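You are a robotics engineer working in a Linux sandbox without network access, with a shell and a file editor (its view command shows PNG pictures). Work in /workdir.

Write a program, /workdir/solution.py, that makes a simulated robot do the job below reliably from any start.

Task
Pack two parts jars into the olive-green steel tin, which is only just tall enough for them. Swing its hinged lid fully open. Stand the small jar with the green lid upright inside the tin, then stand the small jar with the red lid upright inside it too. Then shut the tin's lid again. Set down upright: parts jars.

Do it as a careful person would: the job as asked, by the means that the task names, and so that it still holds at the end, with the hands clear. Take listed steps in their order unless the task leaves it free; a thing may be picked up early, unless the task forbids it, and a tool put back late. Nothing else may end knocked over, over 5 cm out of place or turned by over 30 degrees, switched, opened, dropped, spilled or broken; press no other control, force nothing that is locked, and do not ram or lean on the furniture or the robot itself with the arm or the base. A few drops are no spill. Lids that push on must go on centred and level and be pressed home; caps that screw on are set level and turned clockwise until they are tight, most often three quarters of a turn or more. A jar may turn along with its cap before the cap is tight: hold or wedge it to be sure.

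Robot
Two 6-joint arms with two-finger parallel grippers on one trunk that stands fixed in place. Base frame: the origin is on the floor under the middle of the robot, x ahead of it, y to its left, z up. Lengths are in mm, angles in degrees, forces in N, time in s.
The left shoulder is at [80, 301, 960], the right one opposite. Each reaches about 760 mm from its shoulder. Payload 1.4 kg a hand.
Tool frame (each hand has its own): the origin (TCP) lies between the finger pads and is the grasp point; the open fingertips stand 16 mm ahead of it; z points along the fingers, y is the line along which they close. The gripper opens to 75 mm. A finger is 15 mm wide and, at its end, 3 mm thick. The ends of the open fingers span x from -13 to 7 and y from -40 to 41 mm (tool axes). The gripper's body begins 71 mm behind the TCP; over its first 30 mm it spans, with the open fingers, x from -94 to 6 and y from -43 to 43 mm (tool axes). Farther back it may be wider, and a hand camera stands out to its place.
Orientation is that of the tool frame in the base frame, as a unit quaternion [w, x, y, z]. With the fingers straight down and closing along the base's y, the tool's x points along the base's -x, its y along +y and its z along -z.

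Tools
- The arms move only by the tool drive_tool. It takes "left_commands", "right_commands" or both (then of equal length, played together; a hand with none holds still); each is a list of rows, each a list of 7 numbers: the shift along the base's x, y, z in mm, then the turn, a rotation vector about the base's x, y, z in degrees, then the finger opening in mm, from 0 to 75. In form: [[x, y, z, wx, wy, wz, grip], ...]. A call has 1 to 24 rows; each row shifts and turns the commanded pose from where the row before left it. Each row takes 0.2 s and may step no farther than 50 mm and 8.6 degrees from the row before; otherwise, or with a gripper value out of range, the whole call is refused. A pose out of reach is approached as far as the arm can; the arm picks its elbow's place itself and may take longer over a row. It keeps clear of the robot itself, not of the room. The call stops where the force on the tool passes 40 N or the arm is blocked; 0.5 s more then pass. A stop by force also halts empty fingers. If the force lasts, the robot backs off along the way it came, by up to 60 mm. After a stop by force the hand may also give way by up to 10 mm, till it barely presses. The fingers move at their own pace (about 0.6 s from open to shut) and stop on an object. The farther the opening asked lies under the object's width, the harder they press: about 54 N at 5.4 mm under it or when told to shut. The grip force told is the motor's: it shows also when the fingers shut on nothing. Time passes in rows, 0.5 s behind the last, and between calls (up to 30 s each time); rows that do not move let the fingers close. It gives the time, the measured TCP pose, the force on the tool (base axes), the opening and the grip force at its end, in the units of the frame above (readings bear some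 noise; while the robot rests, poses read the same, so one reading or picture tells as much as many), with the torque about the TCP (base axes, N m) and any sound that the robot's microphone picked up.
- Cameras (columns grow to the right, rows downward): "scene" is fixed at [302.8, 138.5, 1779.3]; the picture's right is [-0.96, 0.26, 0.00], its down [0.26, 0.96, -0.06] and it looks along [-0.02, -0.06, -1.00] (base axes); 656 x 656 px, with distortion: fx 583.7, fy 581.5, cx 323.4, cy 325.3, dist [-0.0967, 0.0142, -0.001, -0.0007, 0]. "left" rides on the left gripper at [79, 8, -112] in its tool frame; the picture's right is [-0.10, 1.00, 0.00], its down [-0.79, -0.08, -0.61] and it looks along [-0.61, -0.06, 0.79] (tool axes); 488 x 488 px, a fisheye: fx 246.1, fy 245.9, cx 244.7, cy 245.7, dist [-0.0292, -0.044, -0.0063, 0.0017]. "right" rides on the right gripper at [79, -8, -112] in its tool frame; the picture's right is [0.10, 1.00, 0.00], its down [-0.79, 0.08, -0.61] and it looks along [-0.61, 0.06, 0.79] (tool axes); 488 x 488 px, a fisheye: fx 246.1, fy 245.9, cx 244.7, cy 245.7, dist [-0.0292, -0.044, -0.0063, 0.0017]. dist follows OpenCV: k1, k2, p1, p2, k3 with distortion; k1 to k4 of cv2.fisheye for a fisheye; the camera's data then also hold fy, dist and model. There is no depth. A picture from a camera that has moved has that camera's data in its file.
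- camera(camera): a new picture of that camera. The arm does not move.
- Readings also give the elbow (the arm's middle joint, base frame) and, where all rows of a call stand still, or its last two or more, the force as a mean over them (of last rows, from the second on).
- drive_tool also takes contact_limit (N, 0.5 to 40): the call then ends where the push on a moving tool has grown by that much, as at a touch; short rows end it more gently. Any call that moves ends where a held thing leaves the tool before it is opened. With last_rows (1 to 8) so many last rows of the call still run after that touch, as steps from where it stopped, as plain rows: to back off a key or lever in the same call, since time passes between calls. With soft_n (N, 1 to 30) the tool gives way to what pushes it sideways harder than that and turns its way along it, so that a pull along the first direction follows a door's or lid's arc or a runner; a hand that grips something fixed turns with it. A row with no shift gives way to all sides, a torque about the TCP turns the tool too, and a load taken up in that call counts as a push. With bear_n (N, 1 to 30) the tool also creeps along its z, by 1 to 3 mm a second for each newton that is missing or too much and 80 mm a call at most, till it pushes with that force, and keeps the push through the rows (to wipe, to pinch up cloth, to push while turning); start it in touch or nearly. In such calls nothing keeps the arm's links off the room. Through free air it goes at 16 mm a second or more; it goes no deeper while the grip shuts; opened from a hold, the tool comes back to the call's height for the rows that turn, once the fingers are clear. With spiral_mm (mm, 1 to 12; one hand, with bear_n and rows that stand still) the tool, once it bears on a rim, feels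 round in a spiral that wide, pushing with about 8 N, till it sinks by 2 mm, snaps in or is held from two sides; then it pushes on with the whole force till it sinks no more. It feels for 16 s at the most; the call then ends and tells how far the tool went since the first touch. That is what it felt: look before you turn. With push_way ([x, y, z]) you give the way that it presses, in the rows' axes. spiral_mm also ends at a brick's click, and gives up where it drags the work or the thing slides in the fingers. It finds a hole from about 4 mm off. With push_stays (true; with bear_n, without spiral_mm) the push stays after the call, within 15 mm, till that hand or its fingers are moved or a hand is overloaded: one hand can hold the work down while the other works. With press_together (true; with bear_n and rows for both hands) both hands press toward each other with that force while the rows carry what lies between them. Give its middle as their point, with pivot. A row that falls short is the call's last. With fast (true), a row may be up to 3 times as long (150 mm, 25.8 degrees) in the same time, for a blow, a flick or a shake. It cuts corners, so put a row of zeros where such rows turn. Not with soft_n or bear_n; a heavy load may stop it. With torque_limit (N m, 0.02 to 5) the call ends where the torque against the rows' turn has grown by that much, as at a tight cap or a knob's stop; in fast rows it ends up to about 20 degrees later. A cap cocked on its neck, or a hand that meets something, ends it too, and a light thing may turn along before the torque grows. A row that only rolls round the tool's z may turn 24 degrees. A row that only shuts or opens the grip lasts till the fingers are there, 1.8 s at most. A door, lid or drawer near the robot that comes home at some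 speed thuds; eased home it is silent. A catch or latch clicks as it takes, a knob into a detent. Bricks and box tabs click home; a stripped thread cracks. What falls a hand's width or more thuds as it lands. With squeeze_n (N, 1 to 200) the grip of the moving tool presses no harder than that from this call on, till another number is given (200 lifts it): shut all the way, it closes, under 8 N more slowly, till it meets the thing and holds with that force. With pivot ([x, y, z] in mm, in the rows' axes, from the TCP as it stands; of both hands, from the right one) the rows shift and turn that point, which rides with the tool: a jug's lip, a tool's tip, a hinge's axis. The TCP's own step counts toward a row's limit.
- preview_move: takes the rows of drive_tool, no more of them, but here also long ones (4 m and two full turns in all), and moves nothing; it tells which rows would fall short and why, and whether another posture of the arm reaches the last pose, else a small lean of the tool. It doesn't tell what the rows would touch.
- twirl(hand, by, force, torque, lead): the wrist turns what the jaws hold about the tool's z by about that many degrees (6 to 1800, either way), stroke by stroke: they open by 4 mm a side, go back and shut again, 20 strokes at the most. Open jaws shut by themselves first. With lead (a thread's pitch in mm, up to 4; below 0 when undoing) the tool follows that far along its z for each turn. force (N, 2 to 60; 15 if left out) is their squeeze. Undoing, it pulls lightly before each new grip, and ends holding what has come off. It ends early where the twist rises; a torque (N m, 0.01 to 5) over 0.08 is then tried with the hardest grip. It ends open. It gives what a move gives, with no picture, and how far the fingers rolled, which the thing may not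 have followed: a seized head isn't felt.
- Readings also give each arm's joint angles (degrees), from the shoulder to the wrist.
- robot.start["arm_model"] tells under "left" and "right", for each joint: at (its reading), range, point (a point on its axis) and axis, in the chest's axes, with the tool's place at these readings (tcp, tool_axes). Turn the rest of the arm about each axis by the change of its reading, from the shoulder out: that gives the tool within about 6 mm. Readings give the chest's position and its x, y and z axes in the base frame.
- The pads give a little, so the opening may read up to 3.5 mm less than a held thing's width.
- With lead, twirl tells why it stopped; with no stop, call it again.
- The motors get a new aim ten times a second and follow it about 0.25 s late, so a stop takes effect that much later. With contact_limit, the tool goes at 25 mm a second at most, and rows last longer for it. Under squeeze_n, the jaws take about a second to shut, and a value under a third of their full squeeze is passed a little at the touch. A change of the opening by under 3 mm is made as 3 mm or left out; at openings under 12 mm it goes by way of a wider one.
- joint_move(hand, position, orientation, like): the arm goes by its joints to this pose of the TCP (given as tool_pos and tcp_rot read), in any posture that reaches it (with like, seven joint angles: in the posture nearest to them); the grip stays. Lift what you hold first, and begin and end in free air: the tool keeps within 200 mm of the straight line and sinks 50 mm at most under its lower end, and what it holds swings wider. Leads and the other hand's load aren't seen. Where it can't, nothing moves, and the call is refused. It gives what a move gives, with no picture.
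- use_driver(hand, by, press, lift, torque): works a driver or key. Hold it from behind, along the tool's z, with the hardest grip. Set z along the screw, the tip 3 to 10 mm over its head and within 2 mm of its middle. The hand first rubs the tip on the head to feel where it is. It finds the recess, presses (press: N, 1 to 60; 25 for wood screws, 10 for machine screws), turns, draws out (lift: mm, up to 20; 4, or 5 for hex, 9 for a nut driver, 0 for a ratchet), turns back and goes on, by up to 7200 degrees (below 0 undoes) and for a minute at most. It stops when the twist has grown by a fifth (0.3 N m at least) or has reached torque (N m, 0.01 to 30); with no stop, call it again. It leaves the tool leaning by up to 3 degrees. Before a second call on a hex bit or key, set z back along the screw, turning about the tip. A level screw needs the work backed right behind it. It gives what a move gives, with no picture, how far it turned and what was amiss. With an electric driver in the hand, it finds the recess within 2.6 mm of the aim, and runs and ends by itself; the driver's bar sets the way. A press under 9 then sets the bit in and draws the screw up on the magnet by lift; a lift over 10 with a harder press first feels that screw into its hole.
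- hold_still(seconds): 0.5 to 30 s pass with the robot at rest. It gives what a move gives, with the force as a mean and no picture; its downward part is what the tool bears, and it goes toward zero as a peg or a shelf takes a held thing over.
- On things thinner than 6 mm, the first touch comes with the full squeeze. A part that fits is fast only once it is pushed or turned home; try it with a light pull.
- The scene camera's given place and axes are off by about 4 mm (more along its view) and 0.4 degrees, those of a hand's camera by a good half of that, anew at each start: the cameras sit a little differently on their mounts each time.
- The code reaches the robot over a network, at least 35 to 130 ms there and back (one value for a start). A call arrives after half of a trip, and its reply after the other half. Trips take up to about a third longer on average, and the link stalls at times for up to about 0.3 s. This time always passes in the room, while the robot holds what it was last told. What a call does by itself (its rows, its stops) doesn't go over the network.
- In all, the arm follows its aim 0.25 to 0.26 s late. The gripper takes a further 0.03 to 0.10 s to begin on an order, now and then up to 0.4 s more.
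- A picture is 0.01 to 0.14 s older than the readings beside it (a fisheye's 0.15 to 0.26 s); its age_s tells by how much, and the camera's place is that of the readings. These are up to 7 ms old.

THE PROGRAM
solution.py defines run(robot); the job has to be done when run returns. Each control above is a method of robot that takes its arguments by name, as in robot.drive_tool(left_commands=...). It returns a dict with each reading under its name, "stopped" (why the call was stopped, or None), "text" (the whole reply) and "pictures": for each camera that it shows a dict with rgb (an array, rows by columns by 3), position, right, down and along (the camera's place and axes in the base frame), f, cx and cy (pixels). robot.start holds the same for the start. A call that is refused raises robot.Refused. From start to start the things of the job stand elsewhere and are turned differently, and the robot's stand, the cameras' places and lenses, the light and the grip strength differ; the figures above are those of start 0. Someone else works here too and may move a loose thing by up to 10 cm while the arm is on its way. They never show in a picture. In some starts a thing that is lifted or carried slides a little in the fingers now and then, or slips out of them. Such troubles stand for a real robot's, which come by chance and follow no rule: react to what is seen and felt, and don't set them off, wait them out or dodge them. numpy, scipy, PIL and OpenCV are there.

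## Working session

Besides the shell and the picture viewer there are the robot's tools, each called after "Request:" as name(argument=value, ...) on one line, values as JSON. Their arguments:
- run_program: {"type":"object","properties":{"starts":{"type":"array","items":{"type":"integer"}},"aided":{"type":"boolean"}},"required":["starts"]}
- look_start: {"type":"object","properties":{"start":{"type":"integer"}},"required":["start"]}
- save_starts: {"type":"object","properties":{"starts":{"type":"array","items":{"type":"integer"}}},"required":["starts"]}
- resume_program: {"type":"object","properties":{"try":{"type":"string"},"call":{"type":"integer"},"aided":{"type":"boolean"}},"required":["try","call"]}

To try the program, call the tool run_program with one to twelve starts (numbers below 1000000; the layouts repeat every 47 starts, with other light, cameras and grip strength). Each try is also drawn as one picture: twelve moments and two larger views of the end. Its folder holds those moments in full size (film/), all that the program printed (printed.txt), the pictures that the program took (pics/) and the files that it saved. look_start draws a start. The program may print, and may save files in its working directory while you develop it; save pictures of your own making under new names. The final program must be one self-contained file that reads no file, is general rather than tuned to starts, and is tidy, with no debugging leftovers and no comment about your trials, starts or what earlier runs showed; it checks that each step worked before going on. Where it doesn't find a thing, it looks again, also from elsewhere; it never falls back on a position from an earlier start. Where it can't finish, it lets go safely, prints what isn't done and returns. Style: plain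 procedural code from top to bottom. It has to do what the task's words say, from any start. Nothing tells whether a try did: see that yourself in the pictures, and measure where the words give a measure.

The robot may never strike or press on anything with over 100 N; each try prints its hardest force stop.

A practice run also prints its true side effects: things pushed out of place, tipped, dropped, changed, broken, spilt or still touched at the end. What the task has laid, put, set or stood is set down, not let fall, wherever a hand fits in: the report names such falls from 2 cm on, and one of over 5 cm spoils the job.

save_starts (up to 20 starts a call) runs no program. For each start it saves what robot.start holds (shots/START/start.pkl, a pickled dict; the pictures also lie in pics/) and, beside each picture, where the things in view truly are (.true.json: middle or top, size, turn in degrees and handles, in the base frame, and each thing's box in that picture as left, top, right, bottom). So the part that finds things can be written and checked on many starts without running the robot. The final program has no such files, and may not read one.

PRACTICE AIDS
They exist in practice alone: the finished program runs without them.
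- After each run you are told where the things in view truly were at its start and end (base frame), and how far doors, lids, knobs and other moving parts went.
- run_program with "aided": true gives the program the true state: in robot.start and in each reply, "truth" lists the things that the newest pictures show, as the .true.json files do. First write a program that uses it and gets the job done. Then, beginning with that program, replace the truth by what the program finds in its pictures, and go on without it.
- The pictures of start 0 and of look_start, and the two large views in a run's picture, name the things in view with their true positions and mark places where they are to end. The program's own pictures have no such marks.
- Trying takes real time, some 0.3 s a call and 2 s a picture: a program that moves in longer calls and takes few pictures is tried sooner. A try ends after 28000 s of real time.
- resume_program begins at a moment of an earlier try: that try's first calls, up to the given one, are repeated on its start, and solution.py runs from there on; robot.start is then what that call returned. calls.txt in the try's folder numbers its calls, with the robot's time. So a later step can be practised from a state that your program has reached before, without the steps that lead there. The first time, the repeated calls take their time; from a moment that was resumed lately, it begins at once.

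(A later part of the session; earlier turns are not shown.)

```bash
cd /workdir; cat src/b_vision.py; cat dev/log.py dev/brief.py dev/build.sh
```

```text
# ---------------------------------------------------------------- pictures

def project(view, points):
    """Pixel places of base-frame points; points behind the camera land far outside the picture."""
    local = (points - view["position"]) @ view["axes"]
    k = view["dist"]
    if view["model"] == "fisheye":
        off_axis = np.hypot(local[..., 0], local[..., 1]) + 1e-9
        angle = np.arctan2(off_axis, local[..., 2])
        a2 = np.minimum(angle, 1.25) ** 2
        scale = angle * (1 + a2 * (k[0] + a2 * (k[1] + a2 * (k[2] + a2 * k[3])))) / off_axis
        u, v = local[..., 0] * scale, local[..., 1] * scale
    else:
        depth = np.maximum(local[..., 2], 1.0)
        x, y = local[..., 0] / depth, local[..., 1] / depth
        r2 = np.minimum(x * x + y * y, 1.5)
        scale = 1 + r2 * (k[0] + r2 * (k[1] + r2 * k[4]))
        u = x * scale + 2 * k[2] * x * y + k[3] * (r2 + 2 * x * x)
        v = y * scale + k[2] * (r2 + 2 * y * y) + 2 * k[3] * x * y
    return np.clip(np.stack([view["f"] * u + view["cx"], view["fy"] * v + view["cy"]], -1), -5000, 5000)


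def sample(image, pixels):
    flat = pixels.reshape(-1, 2).astype(np.float32)
    padded = np.zeros((-(-max(len(flat), 1) // 1000) * 1000, 2), np.float32)
    padded[:len(flat)] = flat
    values = cv2.remap(image, padded.reshape(-1, 1000, 2), None, cv2.INTER_LINEAR, borderMode=cv2.BORDER_CONSTANT)
    return values.reshape(-1)[:len(flat)].reshape(pixels.shape[:-1])


def masked(view, centres, radii):
    """The view with the parts that these balls cover marked as unseen."""
    seen = view["seen"].copy()
    distances = np.linalg.norm(centres - view["position"], axis=1)
    for pixel, distance, radius in zip(project(view, centres), distances, radii):
        if distance > radius + 25:
            size = view["f"] * radius / distance * 1.15 + 5
            cv2.circle(seen, (int(pixel[0]), int(pixel[1])), int(size), 0.0, -1)
    return {**view, "seen": seen}


def make_view(picture, correction=np.eye(4)):
    """A picture with its camera, its colour maps, and a mask of what can be seen in it."""
    view = {key: picture[key] for key in ("f", "cx", "cy")}
    view["fy"] = picture.get("fy", picture["f"])
    view["model"] = picture.get("model", "radial")
    view["dist"] = np.append(np.asarray(picture.get("dist", []), float), np.zeros(5))
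    view["position"] = apply(correction, [picture["position"]])[0]
    left, _, right = np.linalg.svd(np.array([picture["right"], picture["down"], picture["along"]], float).T)
    view["axes"] = correction[:3, :3] @ left @ right
    rgb = cv2.GaussianBlur(np.asarray(picture["rgb"], np.float32), (0, 0), 0.8)
    rows, columns = np.indices(rgb.shape[:2])
    view["seen"] = np.ones(rgb.shape[:2], np.float32)
    if view["model"] == "fisheye":
        view["seen"][np.hypot(columns - view["cx"], rows - view["cy"]) > 0.48 * rgb.shape[0]] = 0.0

    # Most of the room is grey, which gives the white balance.
    total = rgb.sum(2) + 1.0
    usable = (view["seen"] > 0) & (total > 60) & (rgb.max(2) < 245)
    shares = (rgb / total[..., None])[usable]
    shares = shares[shares[:, 1] < np.quantile(shares[:, 1], 0.2) + 0.014]
    rgb = rgb / (3 * np.median(shares, 0)).astype(np.float32)
    red, green, blue = rgb[..., 0], rgb[..., 1], rgb[..., 2]
    view["light"] = rgb.sum(2) + 25.0
    view["green"] = np.maximum(np.minimum(green - red - 1.5 * np.maximum(red - blue, 0), 2 * (green - blue)), 0)
    view["red"] = np.maximum(red - np.maximum(green, blue) - np.maximum(green - blue, 0), 0)
    view["blue"] = np.maximum(blue - np.maximum(red, green), 0)
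    vivid = np.maximum((green - red) / view["light"] - 0.09, (red - blue) / view["light"] - 0.15)
    view["olive"] = np.maximum(2 * green - red - blue, 0) * np.clip(1 - vivid / 0.04, 0, 1)
    view["olive share"] = np.minimum(view["olive"] / view["light"] / 0.07, 1.0).astype(np.float32)
    view["white"] = rgb.min(2)
    for colour in ("green", "red", "blue", "white"):
        view[colour + " share"] = np.log1p(view[colour] / 12).astype(np.float32) / 2
    return view


def ray_meets_box(eye, points, box, half):
    start, way = into(box, eye), (points - eye) @ box[:3, :3] + 1e-9
    near, far = (-half - start) / way, (half - start) / way
    enter, leave = np.minimum(near, far).max(-1), np.maximum(near, far).min(-1)
    return (enter < leave) & (leave > 0), enter


def metal_outline(eye, tin, angle):
    """Both edges of the handle's bar and posts and of the hinge's rod, where they stand before the paint."""
    lid = lid_frame(tin, angle)
    on_bar = [BAR + [x, 0, 0] for x in np.linspace(6 - BAR_HALF, BAR_HALF - 6, 8)]
    on_rod = [ROD + [x, 0, 0] for x in np.linspace(4 - ROD_HALF, ROD_HALF - 4, 16)]
    on_posts = [BAR + [x, 0, z] for x in (-BAR_HALF, BAR_HALF) for z in (-15, -11, -7)]
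    centres = apply(lid, on_bar + on_rod + on_posts)
    radii = np.repeat([BAR_RADIUS, ROD_RADIUS, BAR_RADIUS], [len(on_bar), len(on_rod), len(on_posts)])[:, None]
    along = np.array([lid[:3, 0]] * len(on_bar + on_rod) + [lid[:3, 2]] * len(on_posts))
    across = np.cross(along, unit(centres - eye))
    shown = np.linalg.norm(across, axis=1) > 0.4
    parts = []
    for side in (unit(across), -unit(across)):
        edges = centres + radii * side
        backed = np.any([ray_meets_box(eye, edges + 4 * side, *box)[0] for box in tin_boxes(tin, angle)], 0)
        hits = [ray_meets_box(eye, edges, *box) for box in tin_boxes(tin, angle)]
        hidden = np.any([hit & (at < 1 - 2 / np.linalg.norm(edges - eye, axis=1)) for hit, at in hits], 0)
        parts.append(np.hstack([edges, -side, along, np.ones((len(side), 1))])[shown & backed & ~hidden])
    return np.vstack(parts)


def tin_outline(eye, tin, angle):
    """Points on the tin's outline as seen from the eye: place, outward way, way along, and 1 on the lid."""
    boxes = tin_boxes(tin, angle)
    parts = []
    for index, (box, half) in enumerate(boxes):
        local = into(box, eye)
        for along in range(3):
            a, b = (along + 1) % 3, (along + 2) % 3
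            for sign_a in (-1, 1):
                for sign_b in (-1, 1):
                    if (sign_a * local[a] > half[a]) == (sign_b * local[b] > half[b]):
                        continue
                    count = max(1, int(half[along] / 2.5))
                    points = np.zeros((count, 3))
                    points[:, along] = ((np.arange(count) + 0.5) / count * 2 - 1) * max(half[along] - 3, 0)
                    points[:, a], points[:, b] = sign_a * half[a], sign_b * half[b]
                    points = apply(box, points)
                    other, other_half = boxes[1 - index]
                    points = points[~ray_meets_box(eye, points, other, other_half + 0.3)[0]]
                    outward = sign_a * box[:3, a] + sign_b * box[:3, b]
                    parts.append(np.hstack([points, np.tile([*outward, *box[:3, along], index], (len(points), 1))]))
    parts = np.vstack(parts)
    parts = parts[~ray_meets_box(eye, parts[:, :3], lid_frame(tin, angle) @ make_pose(ROD), np.array([ROD_HALF + 2, 4, 4]))[0]]
    parts = np.vstack([parts, metal_outline(eye, tin, angle)])
    return parts[:, :3], parts[:, 3:6], parts[:, 6:9], parts[:, 9]


def jar_outline(eye, jar, _=0.0):
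    """The same for a jar, with 0 on its lid and 1 on its white body. A lid's top mirrors when seen at a slant."""
    local = into(jar, eye)
    away = np.hypot(local[0], local[1]) + 1e-9
    rise = np.degrees(np.arctan2(local[2], away))
    around = np.linspace(0, 2 * np.pi, 60, endpoint=False)
    sides = np.arctan2(local[1], local[0]) + np.array([-1, 1]) * np.arccos(min(CAP_RADIUS / away, 1.0))
    ring, sides = (np.stack([np.cos(a), np.sin(a), 0 * a], 1) for a in (around, sides))
    near = ring @ local > CAP_RADIUS
    upper = ring[near] if rise < 4 else ring[~near] if rise > 24 else []
    count = 9 * np.cos(np.radians(rise)) ** 4
    parts = [(*r * CAP_RADIUS, *r + UP, *np.cross(UP, r), 0) for r in upper]
    parts += [(*r * CAP_RADIUS - CAP_HEIGHT * UP, *r / 2 - UP, *np.cross(UP, r), 0) for r in ring[near]]
    parts += [(*r * CAP_RADIUS - depth * UP, *r, *UP, 0) for r in sides for depth in np.linspace(3, 8, int(count / 2))]
    parts += [(*r * JAR_RADIUS - depth * UP, *r, *UP, 1) for r in sides for depth in np.linspace(20, 54, int(count * 1.6))]
    parts += [(*r * JAR_RADIUS - JAR_HEIGHT * UP, *r / 2 - UP, *np.cross(UP, r), 1) for r in ring[near]]
    parts = np.array(parts)
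    parts = parts[np.linalg.norm(np.cross(parts[:, 6:9], unit(parts[:, :3] - local)), axis=1) > 0.45]
    rot = jar[:3, :3]
    return apply(jar, parts[:, :3]), parts[:, 3:6] @ rot.T, parts[:, 6:9] @ rot.T, parts[:, 9]


def cap_outline(eye, jar, _=0.0):
    outline = jar_outline(eye, jar)
    return [values[outline[3] == 0] for values in outline]


def outline_pixels(view, points, outward, along):
    pixels = project(view, points)
    tangent = unit(project(view, points + along) - pixels)
    normal = np.stack([-tangent[:, 1], tangent[:, 0]], 1)
    normal *= np.sign(((project(view, points + outward) - pixels) * normal).sum(1))[:, None]
    return pixels, normal


def search_bench(view, colour, outline, guess, span, yaws, angles=(0.0,)):
    """The best match of an outline over places around the guess: its score, pose and lid angle."""
    pixel_size = np.linalg.norm(guess[:3, 3] - view["position"]) / view["f"]
    step = max(span / 8, 3.0)
    reach = max(step / pixel_size, 2.5)
    image = cv2.GaussianBlur(view[colour + " share"], (0, 0), reach / 2)
    ticks = np.arange(-span, span + 0.1, step)
    shifts = np.array([(x, y, 0.0) for x in ticks for y in ticks])
    best = (-1.0, guess, angles[0])
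    for angle in angles:
        for yaw in yaws:
            pose = make_pose(guess[:3, 3], turn_about(UP, yaw) @ guess[:3, :3])
            points, outward, along, _ = (part[::2] for part in outline(view["position"], pose, angle))
            normal = outline_pixels(view, points, outward, along)[1] * reach
            pixels = project(view, points + shifts[:, None])
            seen = sample(view["seen"], pixels)
            contrast = (sample(image, pixels - normal) - sample(image, pixels + normal)) * seen
            scores = contrast.sum(1) / np.maximum(seen.sum(1), 0.6 * len(points))
            if scores.max() > best[0]:
                best = (scores.max(), shifted(pose, shifts[scores.argmax()]), angle)
    return best


def fit_outline(view, colour, outline, pose, angle, loose, reaches=(12, 9, 6, 4, 3, 3), axes=np.eye(3)):
    """Pull an outline onto the colour's edges.

    loose tells how far the shift (3) and the turn (3) in the given axes, and the lid's angle, may stray from the guess.
    Returns the pose, the angle, the share of the seen outline that lies on an edge, and the share seen.
    """
    loose = np.maximum(np.asarray(loose, float), 1e-3)
    moved = np.zeros(7)
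    matched = seen_share = 0.0
    for reach in reaches:
        points, outward, along, on_lid = outline(view["position"], pose, angle)
        pixels, normal = outline_pixels(view, points, outward, along)
        offsets = np.arange(-reach - 1.5, reach + 1.6, 0.5)
        lines = pixels[:, None] + offsets[:, None] * normal[:, None]
        seen = sample(view["seen"], lines[:, len(offsets) // 2 - 6:len(offsets) // 2 + 7]).min(1) > 0.5
        seen_share = seen.mean()
        if seen.sum() < 12:
            return pose, angle, 0.0, seen_share
        coloured = (on_lid == 0) | (colour == "olive")
        share, strength = (np.where(coloured[:, None], sample(view[colour + kind], lines), sample(view["white" + kind], lines))
                           for kind in (" share", ""))
        drop = (share[:, :-6] - share[:, 6:]) * (sample(view["seen"], lines[:, 3:-3]) > 0.5)
        places = offsets[3:-3]
        peak = (drop * (1 - 0.4 * (places / reach) ** 2)).argmax(1)
        found = seen & (drop[np.arange(len(peak)), peak] > 0.3 * max(np.quantile(drop.max(1)[seen], 0.7), 0.15))
        slope = np.maximum(strength[:, 2:-4] - strength[:, 4:-2], 0) ** 2 * (np.abs(places - places[peak][:, None]) <= 2.0)
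        error = (slope * places).sum(1) / (slope.sum(1) + 1e-9)
        found &= slope.sum(1) > 0

        hinge = lid_frame(pose, angle)
        motions = [np.tile(axis, (len(points), 1)) for axis in axes.T]
        motions += [np.cross(np.radians(axis), points - pose[:3, 3]) for axis in axes.T]
        motions += [np.cross(-np.radians(hinge[:3, 0]), points - hinge[:3, 3]) * on_lid[:, None]]
        effect = np.stack([((project(view, points + 0.1 * m) - pixels) * normal).sum(1) * 10 for m in motions], 1)
        change = np.zeros(7)
        for width in (reach, reach / 2, reach / 3, reach / 4):
            weight = found / (1 + ((error - effect @ change) / max(width, 0.7)) ** 2) ** 2 / 4.0
            change = np.linalg.solve((effect.T * weight) @ effect + np.diag(loose ** -2),
                                     (effect.T * weight) @ error - moved / loose ** 2)
        moved += change
        pose = make_pose(pose[:3, 3] + axes @ change[:3], turn(axes @ change[3:6]) @ pose[:3, :3])
        angle += change[6]
        matched = (found & coloured & (np.abs(error - effect @ change) < 1.5)).sum() / max((seen & coloured).sum(), 12)
    return pose, angle, matched, seen_share



# ---------------------------------------------------------------- finding things

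CELL = 2.5
WORK_AREA = np.stack(np.meshgrid(np.arange(120, 900, CELL), np.arange(-560, 560, CELL), indexing="ij"), -1)


def from_above(view, image, height):
    """A picture redrawn over the work area, for what lies at this height."""
    points = np.dstack([WORK_AREA, np.full(WORK_AREA.shape[:2], height)])
    return cv2.remap(image.astype(np.float32), project(view, points).astype(np.float32), None, cv2.INTER_LINEAR)


def ring_mean(image, inner, outer):
    reach = int(outer / CELL)
    distance = np.hypot(*np.mgrid[-reach:reach + 1, -reach:reach + 1]) * CELL
    kernel = ((distance >= inner) & (distance <= outer)).astype(np.float32)
    return cv2.filter2D(image, -1, kernel / kernel.sum(), borderType=cv2.BORDER_CONSTANT)


def peaks_of(scores, count, apart):
    scores = scores.copy()
    for _ in range(count):
        cell = np.unravel_index(scores.argmax(), scores.shape)
        yield WORK_AREA[cell], scores[cell]
        scores[np.linalg.norm(WORK_AREA - WORK_AREA[cell], axis=-1) < apart] = -1.0


def handle_evidence(view, tin, angle):
    """How clearly the bare metal bar shows before the paint, from 0 to 1."""
    lid = lid_frame(tin, angle)
    centres = apply(lid, [BAR + [x, 0, 0] for x in np.linspace(-16, 16, 9)])
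    across = unit(np.cross(lid[:3, 0], centres - view["position"]))
    pixels = project(view, centres + np.array([-10, -2, 0, 2, 10.0])[:, None, None] * across)
    paint = sample(view["olive share"], pixels)
    shown = sample(view["seen"], pixels).min(0)
    return float(np.mean(shown * (1 - paint[1:4].min(0) / (paint[[0, 4]].min(0) + 0.02)).clip(0, 1)))


def slack_of(view):
    """How far a level thing on the bench may seem shifted and turned, as the camera's pose is not exact."""
    return [20, 20, 12, 3, 3, 6] if view["model"] == "fisheye" else [15, 15, 3, 0.3, 0.3, 6]


def match_tin(view, tin, angle):
    """The outline fitted near a guess: how well it fits (0 if it does not), the tin's pose, and its lid's angle."""
    tin = search_bench(view, "olive", tin_outline, tin, 9, (-6, -3, 0, 3, 6), (angle,))[1]
    tin, fitted, matched, seen = fit_outline(view, "olive", tin_outline, tin, angle,
                                             slack_of(view) + [8 if angle else 2], (6, 4, 3, 3))
    score = matched + 0.3 * (handle_evidence(view, tin, fitted) if angle == 0 else 0.5)
    return score * (matched > 0.72 and seen > 0.6), make_pose([*tin[:2, 3], BENCH], turn_about(UP, yaw_of(tin))), fitted


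def find_tin(view, angles, last=None):
    """The tin's pose and its lid's angle, wherever it stands in the work area, or None."""
    fits = [(0.0, None, None)] if last is None else [match_tin(view, last, angles[0])]
    paint = from_above(view, view["olive share"] * view["seen"], BENCH + 55)
    for place, cover in peaks_of(ring_mean(paint, 0, 55) - 0.7 * ring_mean(paint, 125, 145), 3, 60):
        for angle in angles:
            if cover < 0.12 or max(fit[0] for fit in fits) > 1.05:
                break
            for first_yaw in range(0, 360, 90):
                yaws = range(first_yaw, first_yaw + 90, 10)
                guess = search_bench(view, "olive", tin_outline, make_pose([*place, BENCH]), 48, yaws, (angle,))[1]
                fits.append(match_tin(view, guess, angle))
    score, tin, angle = max(fits, key=lambda fit: fit[0])
    return (tin, angle) if score > 0 else None


def locate_tin(view, tin, angles, angle_slack):
    """The tin's pose and its lid's angle as a hand's camera shows them near the expected pose, or None."""
    guesses = [(tin, angles[0])]
    for yaws in ((-8, -5), (-2, 0, 2), (5, 8)):
        guesses.append(search_bench(view, "olive", tin_outline, tin, 30, yaws, angles)[1:])
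    fits = [fit_outline(view, "olive", tin_outline, *guess, slack_of(view) + [angle_slack]) for guess in guesses]
    pose, angle, matched, seen = max(fits, key=lambda fit: fit[2])
    LOG('locate_tin', matched, seen, (pose - tin)[:3, 3], turn_vector(pose[:3, :3] @ tin[:3, :3].T), angle)
    return (pose, angle) if matched > 0.68 and seen > 0.3 else None


def find_jar(view, colour):
    """The pose of the standing jar with this lid, wherever it is in the work area, or None."""
    strength = from_above(view, view[colour + " share"], BENCH + JAR_HEIGHT - 2)
    seen = from_above(view, view["seen"], BENCH + JAR_HEIGHT - 2)
    inside, around = ring_mean(strength, 0, 18), ring_mean(strength, 29, 35)
    spread = np.sqrt(np.maximum(ring_mean(strength ** 2, 0, 18) - inside ** 2, 0))
    spread += np.abs(ring_mean(strength, 0, 7) - inside) / 2
    scores = (inside - around - 2 * spread) / (inside + 0.1) * (ring_mean(seen, 0, 18) > 0.5)
    glare = np.clip((ring_mean(from_above(view, view["light"], BENCH + JAR_HEIGHT - 2), 0, 18) - 500) / 150, 0, 1)
    best = (1.4, None)
    for place, score in peaks_of(scores * (1 + 0.4 * glare), 3, 40):
        jar, _, matched, shown = fit_outline(view, colour, cap_outline, make_pose([*place, BENCH + JAR_HEIGHT]), 0.0,
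                                             slack_of(view)[:5] + [0, 0], (5, 3, 3))
        LOG('find_jar', colour, place, score, matched, shown) if DEV_FIND else None
        if shown > 0.6 and score + matched > best[0]:
            best = (score + matched, make_pose([*jar[:2, 3], BENCH + JAR_HEIGHT]))
    return best[1]


def locate_jar(view, colour, jar, span, slack=(15, 15, 10, 2, 2, 0), axes=np.eye(3), outline=jar_outline):
    """A jar's pose as a hand's camera shows it near the expected one, or None."""
    guesses = [jar] + [search_bench(view, colour, cap_outline, shifted(jar, rise * UP), span, (0,))[1] for rise in (0, -8, 8)]
    fits = [fit_outline(view, colour, outline, guess, 0.0, [*slack, 0], axes=axes) for guess in guesses]
    pose, _, matched, seen = max(fits, key=lambda fit: fit[2] - 0.002 * np.linalg.norm((fit[0] - jar)[:3, 3]))
    LOG('locate_jar', colour, matched, seen, (pose - jar)[:3, 3], turn_vector(pose[:3, :3] @ jar[:3, :3].T))
    return pose if matched > 0.66 and seen > 0.4 else None


# ---- development logging
import pickle as _pk, time as _tm
np.set_printoptions(precision=1, suppress=True, linewidth=220)
DEV_FIND = False
_S = {'rig': None, 'n': 0, 'f': None}
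def _fmt(a):
    if isinstance(a, (float, np.floating)): return f'{a:.2f}'
    if isinstance(a, dict): return '{' + ' '.join(f'{k}:{_fmt(v)}' for k, v in a.items()) + '}'
    if isinstance(a, (tuple, list)): return '(' + ' '.join(_fmt(v) for v in a) + ')'
    return ' '.join(str(a).split())
def LOG(*a):
    if _S['f'] is None: _S['f'] = open('log.txt', 'w')
    t = _S['rig']['reading']['t'] if _S['rig'] else 0
    _S['f'].write(f'{t:6.1f} ' + ' '.join(_fmt(x) for x in a) + '\n'); _S['f'].flush()
_make_rig = make_rig
def make_rig(robot):
    _S['rig'] = _make_rig(robot); return _S['rig']
def _truth(r):
    t = r.get('truth')
    if not t: return
    t = t.get('things', t) if isinstance(t, dict) else t
    out = []
    for x in t:
        n = x['name']
        if n == 'battery tin lid': out.append(f"lid={x.get('now')}")
        elif n in ('steel battery tin', 'green jar lid', 'red jar lid') and 'centre' in x:
            out.append(f"{n.split()[0]}={x['centre']} yaw {x.get('yaw')}" + (f" tilt {x['tilt']}" if x.get('tilt') else ''))
    LOG('     TRUTH', ' '.join(out))
class _Spy:
    def __init__(self, robot): self.r = robot; self.start = robot.start; self.Refused = robot.Refused; self.calls = 0
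    def camera(self, camera):
        r = self.r.camera(camera=camera); _S['n'] += 1; self.calls += 1
        _pk.dump({'pic': r['pictures'][camera], 'cam': camera, 'r': {k: v for k, v in _S['rig']['reading'].items() if k != 'pictures'},
                  'truth': r.get('truth'), 'err': {h: JOINT_ERROR[h].copy() for h in HANDS}}, open(f"snap{_S['n']:03d}.pkl", 'wb'))
        LOG('SNAP', _S['n'], camera, 'call', self.calls); _truth(r)
        return r
    def drive_tool(self, **k):
        r = self.r.drive_tool(**k); self.calls += 1
        if 'heard' in r['text']: LOG('HEARD', r['text'][r['text'].index('heard'):][:60])
        return r
_run = run
def run(robot):
    _run(_Spy(robot)); LOG('END cpu', _tm.process_time())
# brief.py RUNDIR... : one line of events a run
import sys,re
for d in sys.argv[1:]:
    out=[];last={}
    for l in open(d+'/log.txt'):
        w=l.split();t=w[0];k=w[1]
        if k=='TRUTH':
            for n,v in re.findall(r'(steel|green|red)=\[([^\]]*)\]',l):
                p=[float(x) for x in v.split(',')]
                if n in last and max(abs(a-b) for a,b in zip(p,last[n]))>15 and (n=='steel' or (p[2]<803 and last[n][2]<803) or p[2]<795): out.append(f'<{n} {last[n]}->{p}>'.replace('.0',''))
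                last[n]=p
            m=re.search(r'lid=([-0-9.]+)',l)
            if m and abs(float(m[1])-last.get('lid',0))>0.8: out.append('lid='+m[1]);last['lid']=float(m[1])
            m=re.search(r'tilt (\d+)',l)
            if m and int(m[1])>5: out.append('TILT'+m[1])
        elif k=='survey': out.append('S' if w[2]=='()' else 'S!'+l.split('survey')[1].split(')')[0])
        elif k=='SNAP' and w[3]=='scene': out.append('.')
        elif k in('pinch','led','grip','lowered'): out.append(k[:3]+('' if w[2]=='True' else '!!')+(w[3][:4] if k in('grip','lowered') else '')+'@'+t.split('.')[0])
        elif k=='locate_tin' and (float(w[2])<.75 or float(w[3])<.33): out.append(f'tin?{w[2]}/{w[3]}@{t}')
        elif k=='locate_jar' and float(w[3])<.8: out.append(f'jar?{w[3]}@{t}')
        elif k in('STOPPED','HEARD','NOTE'): out.append('['+' '.join(w[1:])[:70]+']')
        elif k=='END': out.append(f'END {t} cpu {w[3]}')
    print(d.split('/')[-1],' '.join(out))
#!/bin/sh
cd /workdir && cat src/[a-e]_*.py dev/log.py > solution.py && python3 -c "exec(open('solution.py').read())"
```

```bash
cd /workdir; python3 dev/brief.py runs/021_*
```

```text
021_start165489 . . S pin@73 led@84 [STOPPED None out of reach, approached as far as the arm can: row 1 (ro] . . S pin!!@128 . . S pin@175 led@186 . . S [NOTE transfer green right 0.80 in_tin 30.00] gri!!73.5@236 . . S [NOTE transfer green right 0.83 in_tin 30.00] gri!!73.5@274 . . S [NOTE transfer green right 0.86 in_tin 35.00] gri!!73.5@314 . . S [NOTE transfer green right 1.17 in_tin 45.00] gri!!73.5@353 . . S [NOTE transfer green right 1.35 in_tin 45.00] gri!!73.5@393 . . S [NOTE transfer green right 1.46 in_tin 45.00] gri!!73.5@431 . . S [NOTE transfer green right 1.62 in_tin 45.00] gri!!73.5@470 . . S [NOTE transfer green right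 1.92 in_tin 30.00] gri!!73.5@509 . . S [NOTE transfer green right 2.07 in_tin 30.00] gri!!73.5@547 . . S [NOTE transfer green right 1.94 in_tin 45.00] gri!!73.5@587 . . S [NOTE transfer green right 2.01 in_tin 30.00] gri!!73.5@627 . . S [NOTE transfer green right 2.26 in_tin 45.00] gri!!73.5@667 . . S [NOTE transfer green right 2.66 in_tin 20.00] gri!!73.5@706 . . S [NOTE transfer green right 2.71 in_tin 20.00] gri!!73.5@744 . . S [NOTE transfer green right 2.74 in_tin 40.00] gri!!73.5@784 . . S [NOTE transfer green right 2.18 in_tin 45.00] gri!!73.5@825 . . S [NOTE transfer green right 2.61 in_tin 20.00] gri!!73.5@865 . . S [NOTE transfer green right 2.38 in_tin 30.00] gri!!73.5@903 . . S [NOTE transfer green right 2.55 in_tin 45.00] gri!!73.5@941 . . S [NOTE transfer green right 2.60 in_tin 30.00] gri!!73.5@981 . . S [NOTE transfer green right 2.35 in_tin 45.00] gri!!73.5@1022 END 1032.4 cpu 106.51
021_start170329 . . S tin?0.45/0.96@33.7 . . S tin?0.42/1.00@78.7 . . S tin?0.44/1.00@119.8 . . S . . S . . S . . S . . S . . S tin?0.36/1.00@319.2 . . S tin?0.61/0.93@363.6 . . S . . S . . S . . S tin?0.42/0.99@494.6 . . S pin@549 led@566 . . S [NOTE transfer green right 1.05 in_tin 45.00] gri44.5@621 low44.5@641 . . S [NOTE transfer red left 0.12 in_tin 20.00] gri43.9@691 low43.9@710 . S . S pin@746 [HEARD heard: thud] led@762 . S pin@795 led@798 . S END 809.4 cpu 78.68
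021_start25548 . S pin@45 led@59 . S pin@94 led@107 . S [NOTE transfer green right 0.92 in_tin 45.00] gri45.2@142 jar?0.74@155.6 low44.7@164 . S [NOTE transfer red right 0.12 in_tin 20.00] gri44.0@197 low44.0@223 . S pin@255 led@267 . S pin@294 led@307 . S END 317.9 cpu 29.29
021_start262469 . S pin@33 led@44 . S pin@77 led@92 . S [NOTE transfer green right 0.69 in_tin 45.00] gri44.9@122 jar?0.78@132.1 low44.9@144 . S [NOTE transfer red left 0.09 in_tin 15.00] gri45.2@181 low45.2@198 . S pin@225 [HEARD heard: thud] led@238 . S END 249.1 cpu 16.36
021_start295464 . S pin@26 led@40 . S [NOTE transfer green right 0.62 in_tin 45.00] gri44.5@70 jar?0.74@78.3 tin?1.00/0.28@78.3 . S low44.5@102 . S [NOTE transfer red left 0.41 in_tin 35.00] gri43.9@135 low43.9@156 . S pin@190 [HEARD heard: thud] led@201 . S END 212.6 cpu 8.20
021_start725465 . S pin@33 led@48 . S [NOTE transfer green right 0.63 in_tin 45.00] gri43.2@79 low43.2@96 . S [NOTE transfer red left 0.09 in_tin 15.00] gri45.2@131 low45.2@148 . S pin@181 [HEARD heard: thud] led@193 . S END 203.6 cpu 8.19
021_start879445 . S pin@31 led@43 . S [NOTE transfer green right 3.00 in_tin 60.00] gri44.1@73 tin?0.85/0.23@80.6 . S low44.1@105 . S [NOTE transfer red right 0.39 in_tin 35.00] gri43.9@138 low43.9@152 . S pin@181 led@192 [HEARD heard: thud] . S END 201.9 cpu 9.92
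021_start888997 . S pin@28 led@41 . S [NOTE transfer green right 0.54 in_tin 35.00] gri45.1@75 low45.1@91 . S [NOTE transfer red right 0.49 in_tin 45.00] gri43.8@125 low43.8@148 . S pin@182 [HEARD heard: thud] led@193 . S END 203.1 cpu 8.72
```

```bash
cd /workdir; head -150 runs/021_start165489/log.txt | cut -c1-260; ls runs/021_start165489 | head -20
```

```text
   0.0 travel left 1.00 77.81 77.81 79.75 [[ 277. 88. 1013.] [ 331. 266. 1018.] [ 272. 426. 1017.] [ 260. 440. 1017.]]
   5.0 travel right 1.00 79.19 79.19 79.75 [[ 301. -170. 1013.] [ 319. -307. 1016.] [ 269. -429. 1017.] [ 260. -440. 1017.]]
   9.2 SNAP 1 scene call 3
   9.2 travel left 1.00 79.73 79.73 79.75 [[ 255. 447. 1018.] [ 216. 488. 1017.] [ 169. 519. 1017.] [ 163. 522. 1017.]]
  12.3 travel right 1.00 79.70 79.70 79.75 [[ 255. -445. 1020.] [ 217. -487. 1018.] [ 169. -519. 1017.] [ 163. -522. 1017.]]
  15.1 SNAP 2 scene call 6
  15.1 travel left 1.00 79.74 79.74 79.75 [[ 183. 515. 1017.] [ 320. 394. 1019.] [ 346. 193. 1024.] [ 339. 170. 1025.]]
  21.5 SNAP 3 left call 9
  21.5 survey () ([570.5 -43.7] 77.01 0.18) {green:[ 606.4 -192. 808. ] blue:[ 627.8 -303.6 808. ] red:[644.4 124.4 808. ]}
  21.5 travel left 1.00 79.77 79.75 79.75 [[ 343. 186. 1024.] [ 336. 324. 1019.] [ 270. 431. 1017.] [ 260. 440. 1017.]]
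  25.6 tin place 4.55
  25.6 travel right 1.00 79.79 48.01 48.01 [[ 189. -529. 1014.] [ 445. -449. 972.] [ 581. -125. 898.] [ 578. -81. 889.]]
  63.3 SNAP 4 right call 14
  63.3 locate_tin 0.95 0.86 [14. 14.5 10.4] [-0.2 -4.3 1.4] 0.30
  63.3 calibrate right [-0.5 0.3 0.7 1.8 0.5 1.6]
  66.2 SNAP 5 right call 17
  66.2 locate_tin 0.95 0.86 [-0.6 0.4 0.3] [-0. -0.4 -0.1] 0.13
  73.1 pinch True 5.70 [0.4 0.1 0.1]
  84.8 led True 5.70 [2.2 1.1 1.9]
  86.1 STOPPED None out of reach, approached as far as the arm can: row 1 (row 1: the arm can't take that pose from this posture; short by 0.0 mm and 3.0 degrees) right j
  89.0 SNAP 6 right call 33
  89.0 locate_tin 0.89 0.85 [ 3. -3.6 1.5] [ 0.5 -0.3 -0.7] -0.11
  89.0 travel right 1.00 28.06 28.06 79.75 [[ 535. -87. 890.] [ 453. -331. 967.] [ 280. -438. 1014.] [ 260. -440. 1017.]]
  95.4 SNAP 7 scene call 36
  95.4 travel left 1.00 79.74 79.74 79.75 [[ 256. 447. 1017.] [ 217. 488. 1017.] [ 169. 519. 1017.] [ 163. 522. 1017.]]
  99.3 travel right 1.00 79.46 79.46 79.75 [[ 246. -446. 1008.] [ 212. -487. 1013.] [ 169. -519. 1017.] [ 163. -522. 1017.]]
 101.9 SNAP 8 scene call 39
 101.9 travel left 1.00 79.77 79.75 79.75 [[ 182. 517. 1018.] [ 321. 395. 1019.] [ 346. 193. 1024.] [ 339. 170. 1025.]]
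 108.2 SNAP 9 left call 42
 108.2 survey () ([532.5 -44.7] 91.72 0.61) {green:[ 606.5 -191.9 808. ] blue:[ 627.8 -303.7 808. ] red:[645.4 124.4 808. ]}
 108.2 travel left 1.00 79.79 79.75 79.75 [[ 344. 185. 1023.] [ 336. 324. 1018.] [ 270. 431. 1017.] [ 260. 440. 1017.]]
 112.5 tin place 1.79
 112.5 travel right 1.00 79.67 47.58 47.58 [[ 177. -530. 1006.] [ 429. -446. 973.] [ 548. -104. 905.] [ 541. -58. 895.]]
 122.3 SNAP 10 right call 47
 122.3 locate_tin 0.93 0.83 [-3. 8.4 -0.1] [-0.1 -1.4 -0.6] 0.19
 122.3 calibrate right [-0.8 0.3 0.7 2.3 1. 1.1]
 126.0 SNAP 11 right call 51
 126.0 locate_tin 0.92 0.65 [-0.2 0.3 0. ] [-0.1 -0.2 -0.3] 0.02
 128.7 pinch False 23.50 [-18.2 -7.3 7.1]
 132.0 travel right 1.00 45.64 45.64 79.75 [[ 512. -93. 896.] [ 440. -332. 967.] [ 279. -438. 1014.] [ 260. -440. 1017.]]
 138.1 SNAP 12 scene call 58
 138.1 travel left 1.00 79.74 79.74 79.75 [[ 256. 446. 1017.] [ 217. 488. 1017.] [ 169. 519. 1017.] [ 163. 522. 1017.]]
 142.0 travel right 1.00 79.47 79.47 79.75 [[ 247. -446. 1008.] [ 212. -486. 1012.] [ 169. -519. 1017.] [ 163. -522. 1017.]]
 144.6 SNAP 13 scene call 61
 144.6 travel left 1.00 79.77 79.75 79.75 [[ 182. 517. 1017.] [ 320. 395. 1019.] [ 346. 193. 1024.] [ 339. 170. 1025.]]
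 151.7 SNAP 14 left call 65
 151.7 survey () ([532.8 -44.8] 91.57 0.01) {green:[ 606.5 -191.9 808. ] blue:[ 627.6 -303.6 808. ] red:[643.9 124.6 808. ]}
 151.7 travel left 1.00 79.77 79.75 79.75 [[ 342. 186. 1025.] [ 335. 324. 1020.] [ 270. 431. 1017.] [ 260. 440. 1017.]]
 155.8 tin place 2.03
 155.8 travel left 1.00 79.77 43.62 43.62 [[ 284. 440. 1015.] [ 479. 312. 969.] [ 549. 26. 896.] [ 543. -10. 887.]]
 164.5 SNAP 15 left call 70
 164.5 locate_tin 0.92 0.86 [ 9.4 -11.8 11.2] [-0.4 -3. -2.3] -0.08
 164.5 calibrate left [ 0.3 0.5 0.6 1. 0.1 -2.1]
 168.4 SNAP 16 left call 74
 168.4 locate_tin 0.93 0.86 [0.8 0. 0.4] [ 0.1 -0.5 0.3] -0.14
 175.0 pinch True 5.90 [-0.5 0.1 -0.7]
 183.2 SNAP 17 left call 82
 183.2 locate_tin 0.91 0.76 [-7.6 0.3 0.7] [-0.9 2. 0.6] 84.34
 186.8 led True 5.90 [2.7 1.2 1.7]
 191.0 SNAP 18 left call 87
 191.0 locate_tin 0.94 0.90 [-0.1 1.1 0.8] [-0.6 -0.2 0.5] 97.33
 191.0 travel left 1.00 21.57 21.57 79.75 [[ 418. -17. 987.] [ 495. 203. 1011.] [ 384. 411. 1012.] [ 260. 440. 1017.]]
 198.6 travel right 1.00 79.67 79.67 79.75 [[ 158. -522. 1007.] [ 212. -490. 1012.] [ 256. -446. 1017.] [ 260. -440. 1017.]]
 201.4 SNAP 19 scene call 91
 201.4 travel left 1.00 79.76 79.75 79.75 [[ 258. 446. 1020.] [ 218. 488. 1019.] [ 169. 519. 1017.] [ 163. 522. 1017.]]
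 205.5 travel right 1.00 79.54 79.54 79.75 [[ 248. -446. 1007.] [ 213. -487. 1012.] [ 169. -519. 1017.] [ 163. -522. 1017.]]
 208.1 SNAP 20 scene call 94
 208.1 travel left 1.00 79.78 79.75 79.75 [[ 184. 516. 1017.] [ 321. 394. 1019.] [ 346. 193. 1024.] [ 339. 170. 1025.]]
 214.4 SNAP 21 left call 97
 214.4 survey () ([533.7 -44.7] 91.57 97.44) {green:[ 606.5 -192. 808. ] blue:[ 627.6 -303.5 808. ] red:[613.3 146.4 808. ]}
 214.4 travel left 1.00 79.79 79.75 79.75 [[ 344. 185. 1025.] [ 336. 324. 1019.] [ 270. 431. 1017.] [ 260. 440. 1017.]]
 218.8 NOTE transfer green right 0.80 in_tin 30.00
 218.8 travel right 1.00 79.64 35.57 35.57 [[ 175. -531. 1004.] [ 410. -484. 950.] [ 567. -224. 864.] [ 571. -186. 853.]]
 225.9 SNAP 22 right call 102
 225.9 locate_jar green 1.00 1.00 [-2.6 0.6 -1.2] [-0.4 -0.6 0. ]
 234.3 SNAP 23 right call 110
 234.3 locate_jar green 1.00 1.00 [-0.2 -2.6 0.2] [-0.2 -0.7 -0. ]
 236.8 grip False 73.50 0.10 [-21.4 -3.7 -3.6]
 240.5 travel right 1.00 33.07 33.07 79.75 [[ 526. -237. 904.] [ 419. -402. 988.] [ 325. -447. 1017.] [ 260. -440. 1017.]]
 245.0 SNAP 24 scene call 116
 245.0 travel left 1.00 79.80 79.75 79.75 [[ 258. 448. 1019.] [ 218. 489. 1018.] [ 169. 519. 1017.] [ 163. 522. 1017.]]
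 249.0 travel right 1.00 79.66 79.66 79.75 [[ 245. -448. 1010.] [ 211. -487. 1013.] [ 169. -519. 1017.] [ 163. -522. 1017.]]
 251.5 SNAP 25 scene call 119
 251.5 travel left 1.00 79.77 79.75 79.75 [[ 183. 518. 1020.] [ 321. 395. 1021.] [ 346. 193. 1024.] [ 339. 170. 1025.]]
 257.9 SNAP 26 left call 122
 257.9 survey () ([533.6 -44.1] 91.78 97.40) {green:[ 606.5 -191.9 808. ] blue:[ 627.7 -303.4 808. ] red:[614.2 145.3 808. ]}
 257.9 travel left 1.00 79.81 79.75 79.75 [[ 345. 185. 1025.] [ 337. 324. 1019.] [ 270. 431. 1017.] [ 260. 440. 1017.]]
 262.0 NOTE transfer green right 0.83 in_tin 30.00
 262.0 travel right 1.00 79.81 39.83 39.83 [[ 174. -531. 1005.] [ 407. -489. 948.] [ 569. -246. 864.] [ 575. -210. 853.]]
 268.4 SNAP 27 right call 126
 268.4 locate_jar green 1.00 1.00 [-4.1 4.1 -1. ] [-0.4 -0.5 0. ]
 272.0 SNAP 28 right call 130
 272.0 locate_jar green 1.00 1.00 [-1. -0. 0.3] [ 0. -1.1 0. ]
 274.4 grip False 73.50 0.00 [-17.8 -7.8 -2.4]
 278.1 travel right 1.00 40.86 40.86 79.75 [[ 532. -219. 863.] [ 408. -402. 983.] [ 342. -424. 1015.] [ 260. -440. 1017.]]
 282.6 SNAP 29 scene call 136
 282.6 travel left 1.00 79.78 79.75 79.75 [[ 259. 447. 1020.] [ 218. 488. 1018.] [ 169. 519. 1017.] [ 163. 522. 1017.]]
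 286.7 travel right 1.00 79.71 79.71 79.75 [[ 246. -448. 1011.] [ 211. -487. 1014.] [ 169. -519. 1017.] [ 163. -522. 1017.]]
 289.3 SNAP 30 scene call 139
 289.3 travel left 1.00 79.79 79.75 79.75 [[ 183. 519. 1020.] [ 321. 395. 1021.] [ 346. 193. 1024.] [ 339. 170. 1025.]]
 296.4 SNAP 31 left call 143
 296.4 survey () ([533.6 -44.4] 91.81 97.46) {green:[ 606.5 -191.9 808. ] blue:[ 627.7 -303.5 808. ] red:[613.5 145.6 808. ]}
 296.4 travel left 1.00 79.76 79.75 79.75 [[ 343. 185. 1026.] [ 336. 324. 1020.] [ 270. 431. 1017.] [ 260. 440. 1017.]]
 300.7 NOTE transfer green right 0.86 in_tin 35.00
 300.7 travel right 1.00 79.83 35.48 39.26 [[ 174. -533. 1007.] [ 408. -496. 952.] [ 579. -262. 862.] [ 586. -227. 850.]]
 308.1 SNAP 32 right call 148
 308.1 locate_jar green 1.00 1.00 [-6.7 3.2 -0.1] [ 0.8 -1.2 0. ]
 311.6 SNAP 33 right call 152
 311.6 locate_jar green 1.00 1.00 [-0.3 0.6 0.1] [ 1. -1.2 0. ]
 314.0 grip False 73.50 0.10 [-17.1 -12.4 -2.8]
 317.5 travel right 1.00 35.18 35.09 79.75 [[ 542. -220. 868.] [ 440. -375. 970.] [ 307. -425. 999.] [ 260. -440. 1017.]]
 322.4 SNAP 34 scene call 158
 322.4 travel left 1.00 79.78 79.75 79.75 [[ 259. 449. 1018.] [ 218. 489. 1017.] [ 169. 519. 1017.] [ 163. 522. 1017.]]
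 326.3 travel right 1.00 79.67 79.67 79.75 [[ 246. -449. 1012.] [ 212. -488. 1014.] [ 169. -519. 1017.] [ 163. -522. 1017.]]
 328.9 SNAP 35 scene call 161
 328.9 travel left 1.00 79.80 79.75 79.75 [[ 183. 520. 1019.] [ 322. 396. 1020.] [ 346. 193. 1024.] [ 339. 170. 1025.]]
 336.0 SNAP 36 left call 165
 336.0 survey () ([533.5 -44.6] 91.78 97.43) {green:[ 606.6 -192. 808. ] blue:[ 627.5 -303.4 808. ] red:[613.4 146.4 808. ]}
 336.0 travel left 1.00 79.83 79.75 79.75 [[ 346. 185. 1025.] [ 337. 324. 1019.] [ 270. 431. 1017.] [ 260. 440. 1017.]]
 340.1 NOTE transfer green right 1.17 in_tin 45.00
 340.1 travel right 1.00 79.84 32.79 32.79 [[ 246. -524. 985.] [ 436. -457. 954.] [ 539. -310. 912.] [ 559. -200. 842.]]
 347.3 SNAP 37 right call 170
 347.3 locate_jar green 1.00 1.00 [-2.2 3.1 -0.3] [-0.6 -0.1 0. ]
 350.9 SNAP 38 right call 174
 350.9 locate_jar green 1.00 1.00 [1.2 0.8 0.3] [-0.6 0.2 0. ]
 353.6 grip False 73.50 0.00 [-19.6 -4.9 -4.9]
 357.7 travel right 1.00 26.30 26.30 79.75 [[ 524. -249. 931.] [ 420. -404. 991.] [ 333. -452. 1004.] [ 260. -440. 1017.]]
 362.4 SNAP 39 scene call 180
 362.4 travel left 1.00 79.79 79.75 79.75 [[ 259. 446. 1018.] [ 219. 488. 1018.] [ 169. 519. 1017.] [ 163. 522. 1017.]]
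 366.4 travel right 1.00 79.70 79.70 79.75 [[ 247. -449. 1012.] [ 212. -488. 1014.] [ 169. -519. 1017.] [ 163. -522. 1017.]]
 369.0 SNAP 40 scene call 183
 369.0 travel left 1.00 79.79 79.75 79.75 [[ 185. 519. 1020.] [ 322. 395. 1021.] [ 346. 193. 1024.] [ 339. 170. 1025.]]
 375.4 SNAP 41 left call 186
 375.4 survey () ([533.6 -44.4] 91.83 97.44) {green:[ 606.5 -191.9 808. ] blue:[ 627.6 -303.5 808. ] red:[612.6 145.9 808. ]}
 375.4 travel left 1.00 79.80 79.75 79.75 [[ 345. 185. 1027.] [ 337. 324. 1020.] [ 270. 431. 1017.] [ 260. 440. 1017.]]
 379.5 NOTE transfer green right 1.35 in_tin 45.00
 379.5 travel right 1.00 79.81 37.65 37.65 [[ 191. -520. 1011.] [ 392. -492. 989.] [ 579. -246. 876.] [ 590. -238. 842.]]
 387.3 SNAP 42 right call 191
 387.3 locate_jar green 1.00 1.00 [-7.6 2.9 -0.4] [ 0.8 -0.9 0. ]
 390.8 SNAP 43 right call 195
 390.8 locate_jar green 1.00 1.00 [ 0.2 1.2 -0. ] [ 0.9 -0.9 0. ]
 393.2 grip False 73.50 0.10 [-15.7 -12.6 -4.4]
 396.8 travel right 1.00 21.54 21.54 79.75 [[ 551. -233. 872.] [ 394. -407. 1006.] [ 351. -422. 1022.] [ 260. -440. 1017.]]
 402.2 SNAP 44 scene call 201
 402.2 travel left 1.00 79.77 79.75 79.75 [[ 258. 447. 1017.] [ 218. 488. 1017.] [ 169. 519. 1017.] [ 163. 522. 1017.]]
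 405.4 travel right 1.00 79.69 79.69 79.75 [[ 246. -448. 1012.] [ 212. -487. 1014.] [ 169. -519. 1017.] [ 163. -522. 1017.]]
 408.0 SNAP 45 scene call 204
 408.0 travel left 1.00 79.78 79.75 79.75 [[ 185. 516. 1018.] [ 321. 394. 1020.] [ 346. 193. 1024.] [ 339. 170. 1025.]]
 414.3 SNAP 46 left call 207
 414.3 survey () ([533.6 -44.5] 91.65 97.46) {green:[ 598.2 -189. 808. ] blue:[ 627.6 -303.5 808. ] red:[612.8 146.2 808. ]}
calls.txt
film
film.png
log.txt
pics
printed.txt
snap001.pkl
snap002.pkl
snap003.pkl
snap004.pkl
snap005.pkl
snap006.pkl
snap007.pkl
snap008.pkl
snap009.pkl
snap010.pkl
snap011.pkl
snap012.pkl
snap013.pkl
snap014.pkl
```

```bash
cd /workdir; sed -n 98,120p runs/021_start165489/calls.txt | cut -c1-300; cat runs/021_start165489/printed.txt | head; python3 - <<'E'
import pickle,numpy as np
for n in (22,23,27,28):
    d=pickle.load(open(f'runs/021_start165489/snap{n:03d}.pkl','rb'))
    r=d['r'];print(n,r['right_tool_pos'],r['right_joint angles'] if 'right_joint angles' in r else r.keys(),r['right_force'],d['err']['right'].round(1))
E
```

```text
98 218.8 s drive_tool
99 224.4 s drive_tool
100 225.1 s drive_tool
101 225.9 s drive_tool
102 225.9 s camera
103 228.2 s drive_tool
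104 229.0 s drive_tool
105 230.5 s drive_tool
106 231.3 s drive_tool
107 232.8 s drive_tool
108 233.6 s drive_tool
109 234.3 s drive_tool
110 234.4 s camera
111 236.0 s drive_tool
112 236.8 s drive_tool
113 237.9 s drive_tool
114 240.5 s drive_tool
115 245.0 s drive_tool
116 245.0 s camera
117 249.0 s drive_tool
118 251.5 s drive_tool
119 251.6 s camera
120 257.1 s drive_tool
Not done, as too many steps have failed: the green jar does not stand in the tin, the red jar does not stand in the tin, the lid is not shut.
22 [571.3, -181.0, 855.1] [15.5, 41.7, 0.0, 79.6, 27.7, 102.8, 20.6] [-3.8, -1.8, 0.7] [-0.8  0.3  0.7  2.3  1.   1.1]
23 [585.4, -182.7, 817.8] [14.9, 48.9, 0.0, 75.1, 26.5, 102.7, 20.2] [-5.0, -0.4, 1.5] [-0.8  0.3  0.7  2.3  1.   1.1]
27 [574.8, -209.1, 844.6] [8.5, 43.1, 0.0, 78.9, 28.5, 79.8, -20.7] [-4.6, -0.9, 0.9] [-0.8  0.3  0.7  2.3  1.   1.1]
28 [587.9, -195.6, 817.8] [9.8, 48.3, 0.0, 76.1, 25.5, 80.3, -19.7] [-5.9, -2.1, 0.4] [-0.8  0.3  0.7  2.3  1.   1.1]
```

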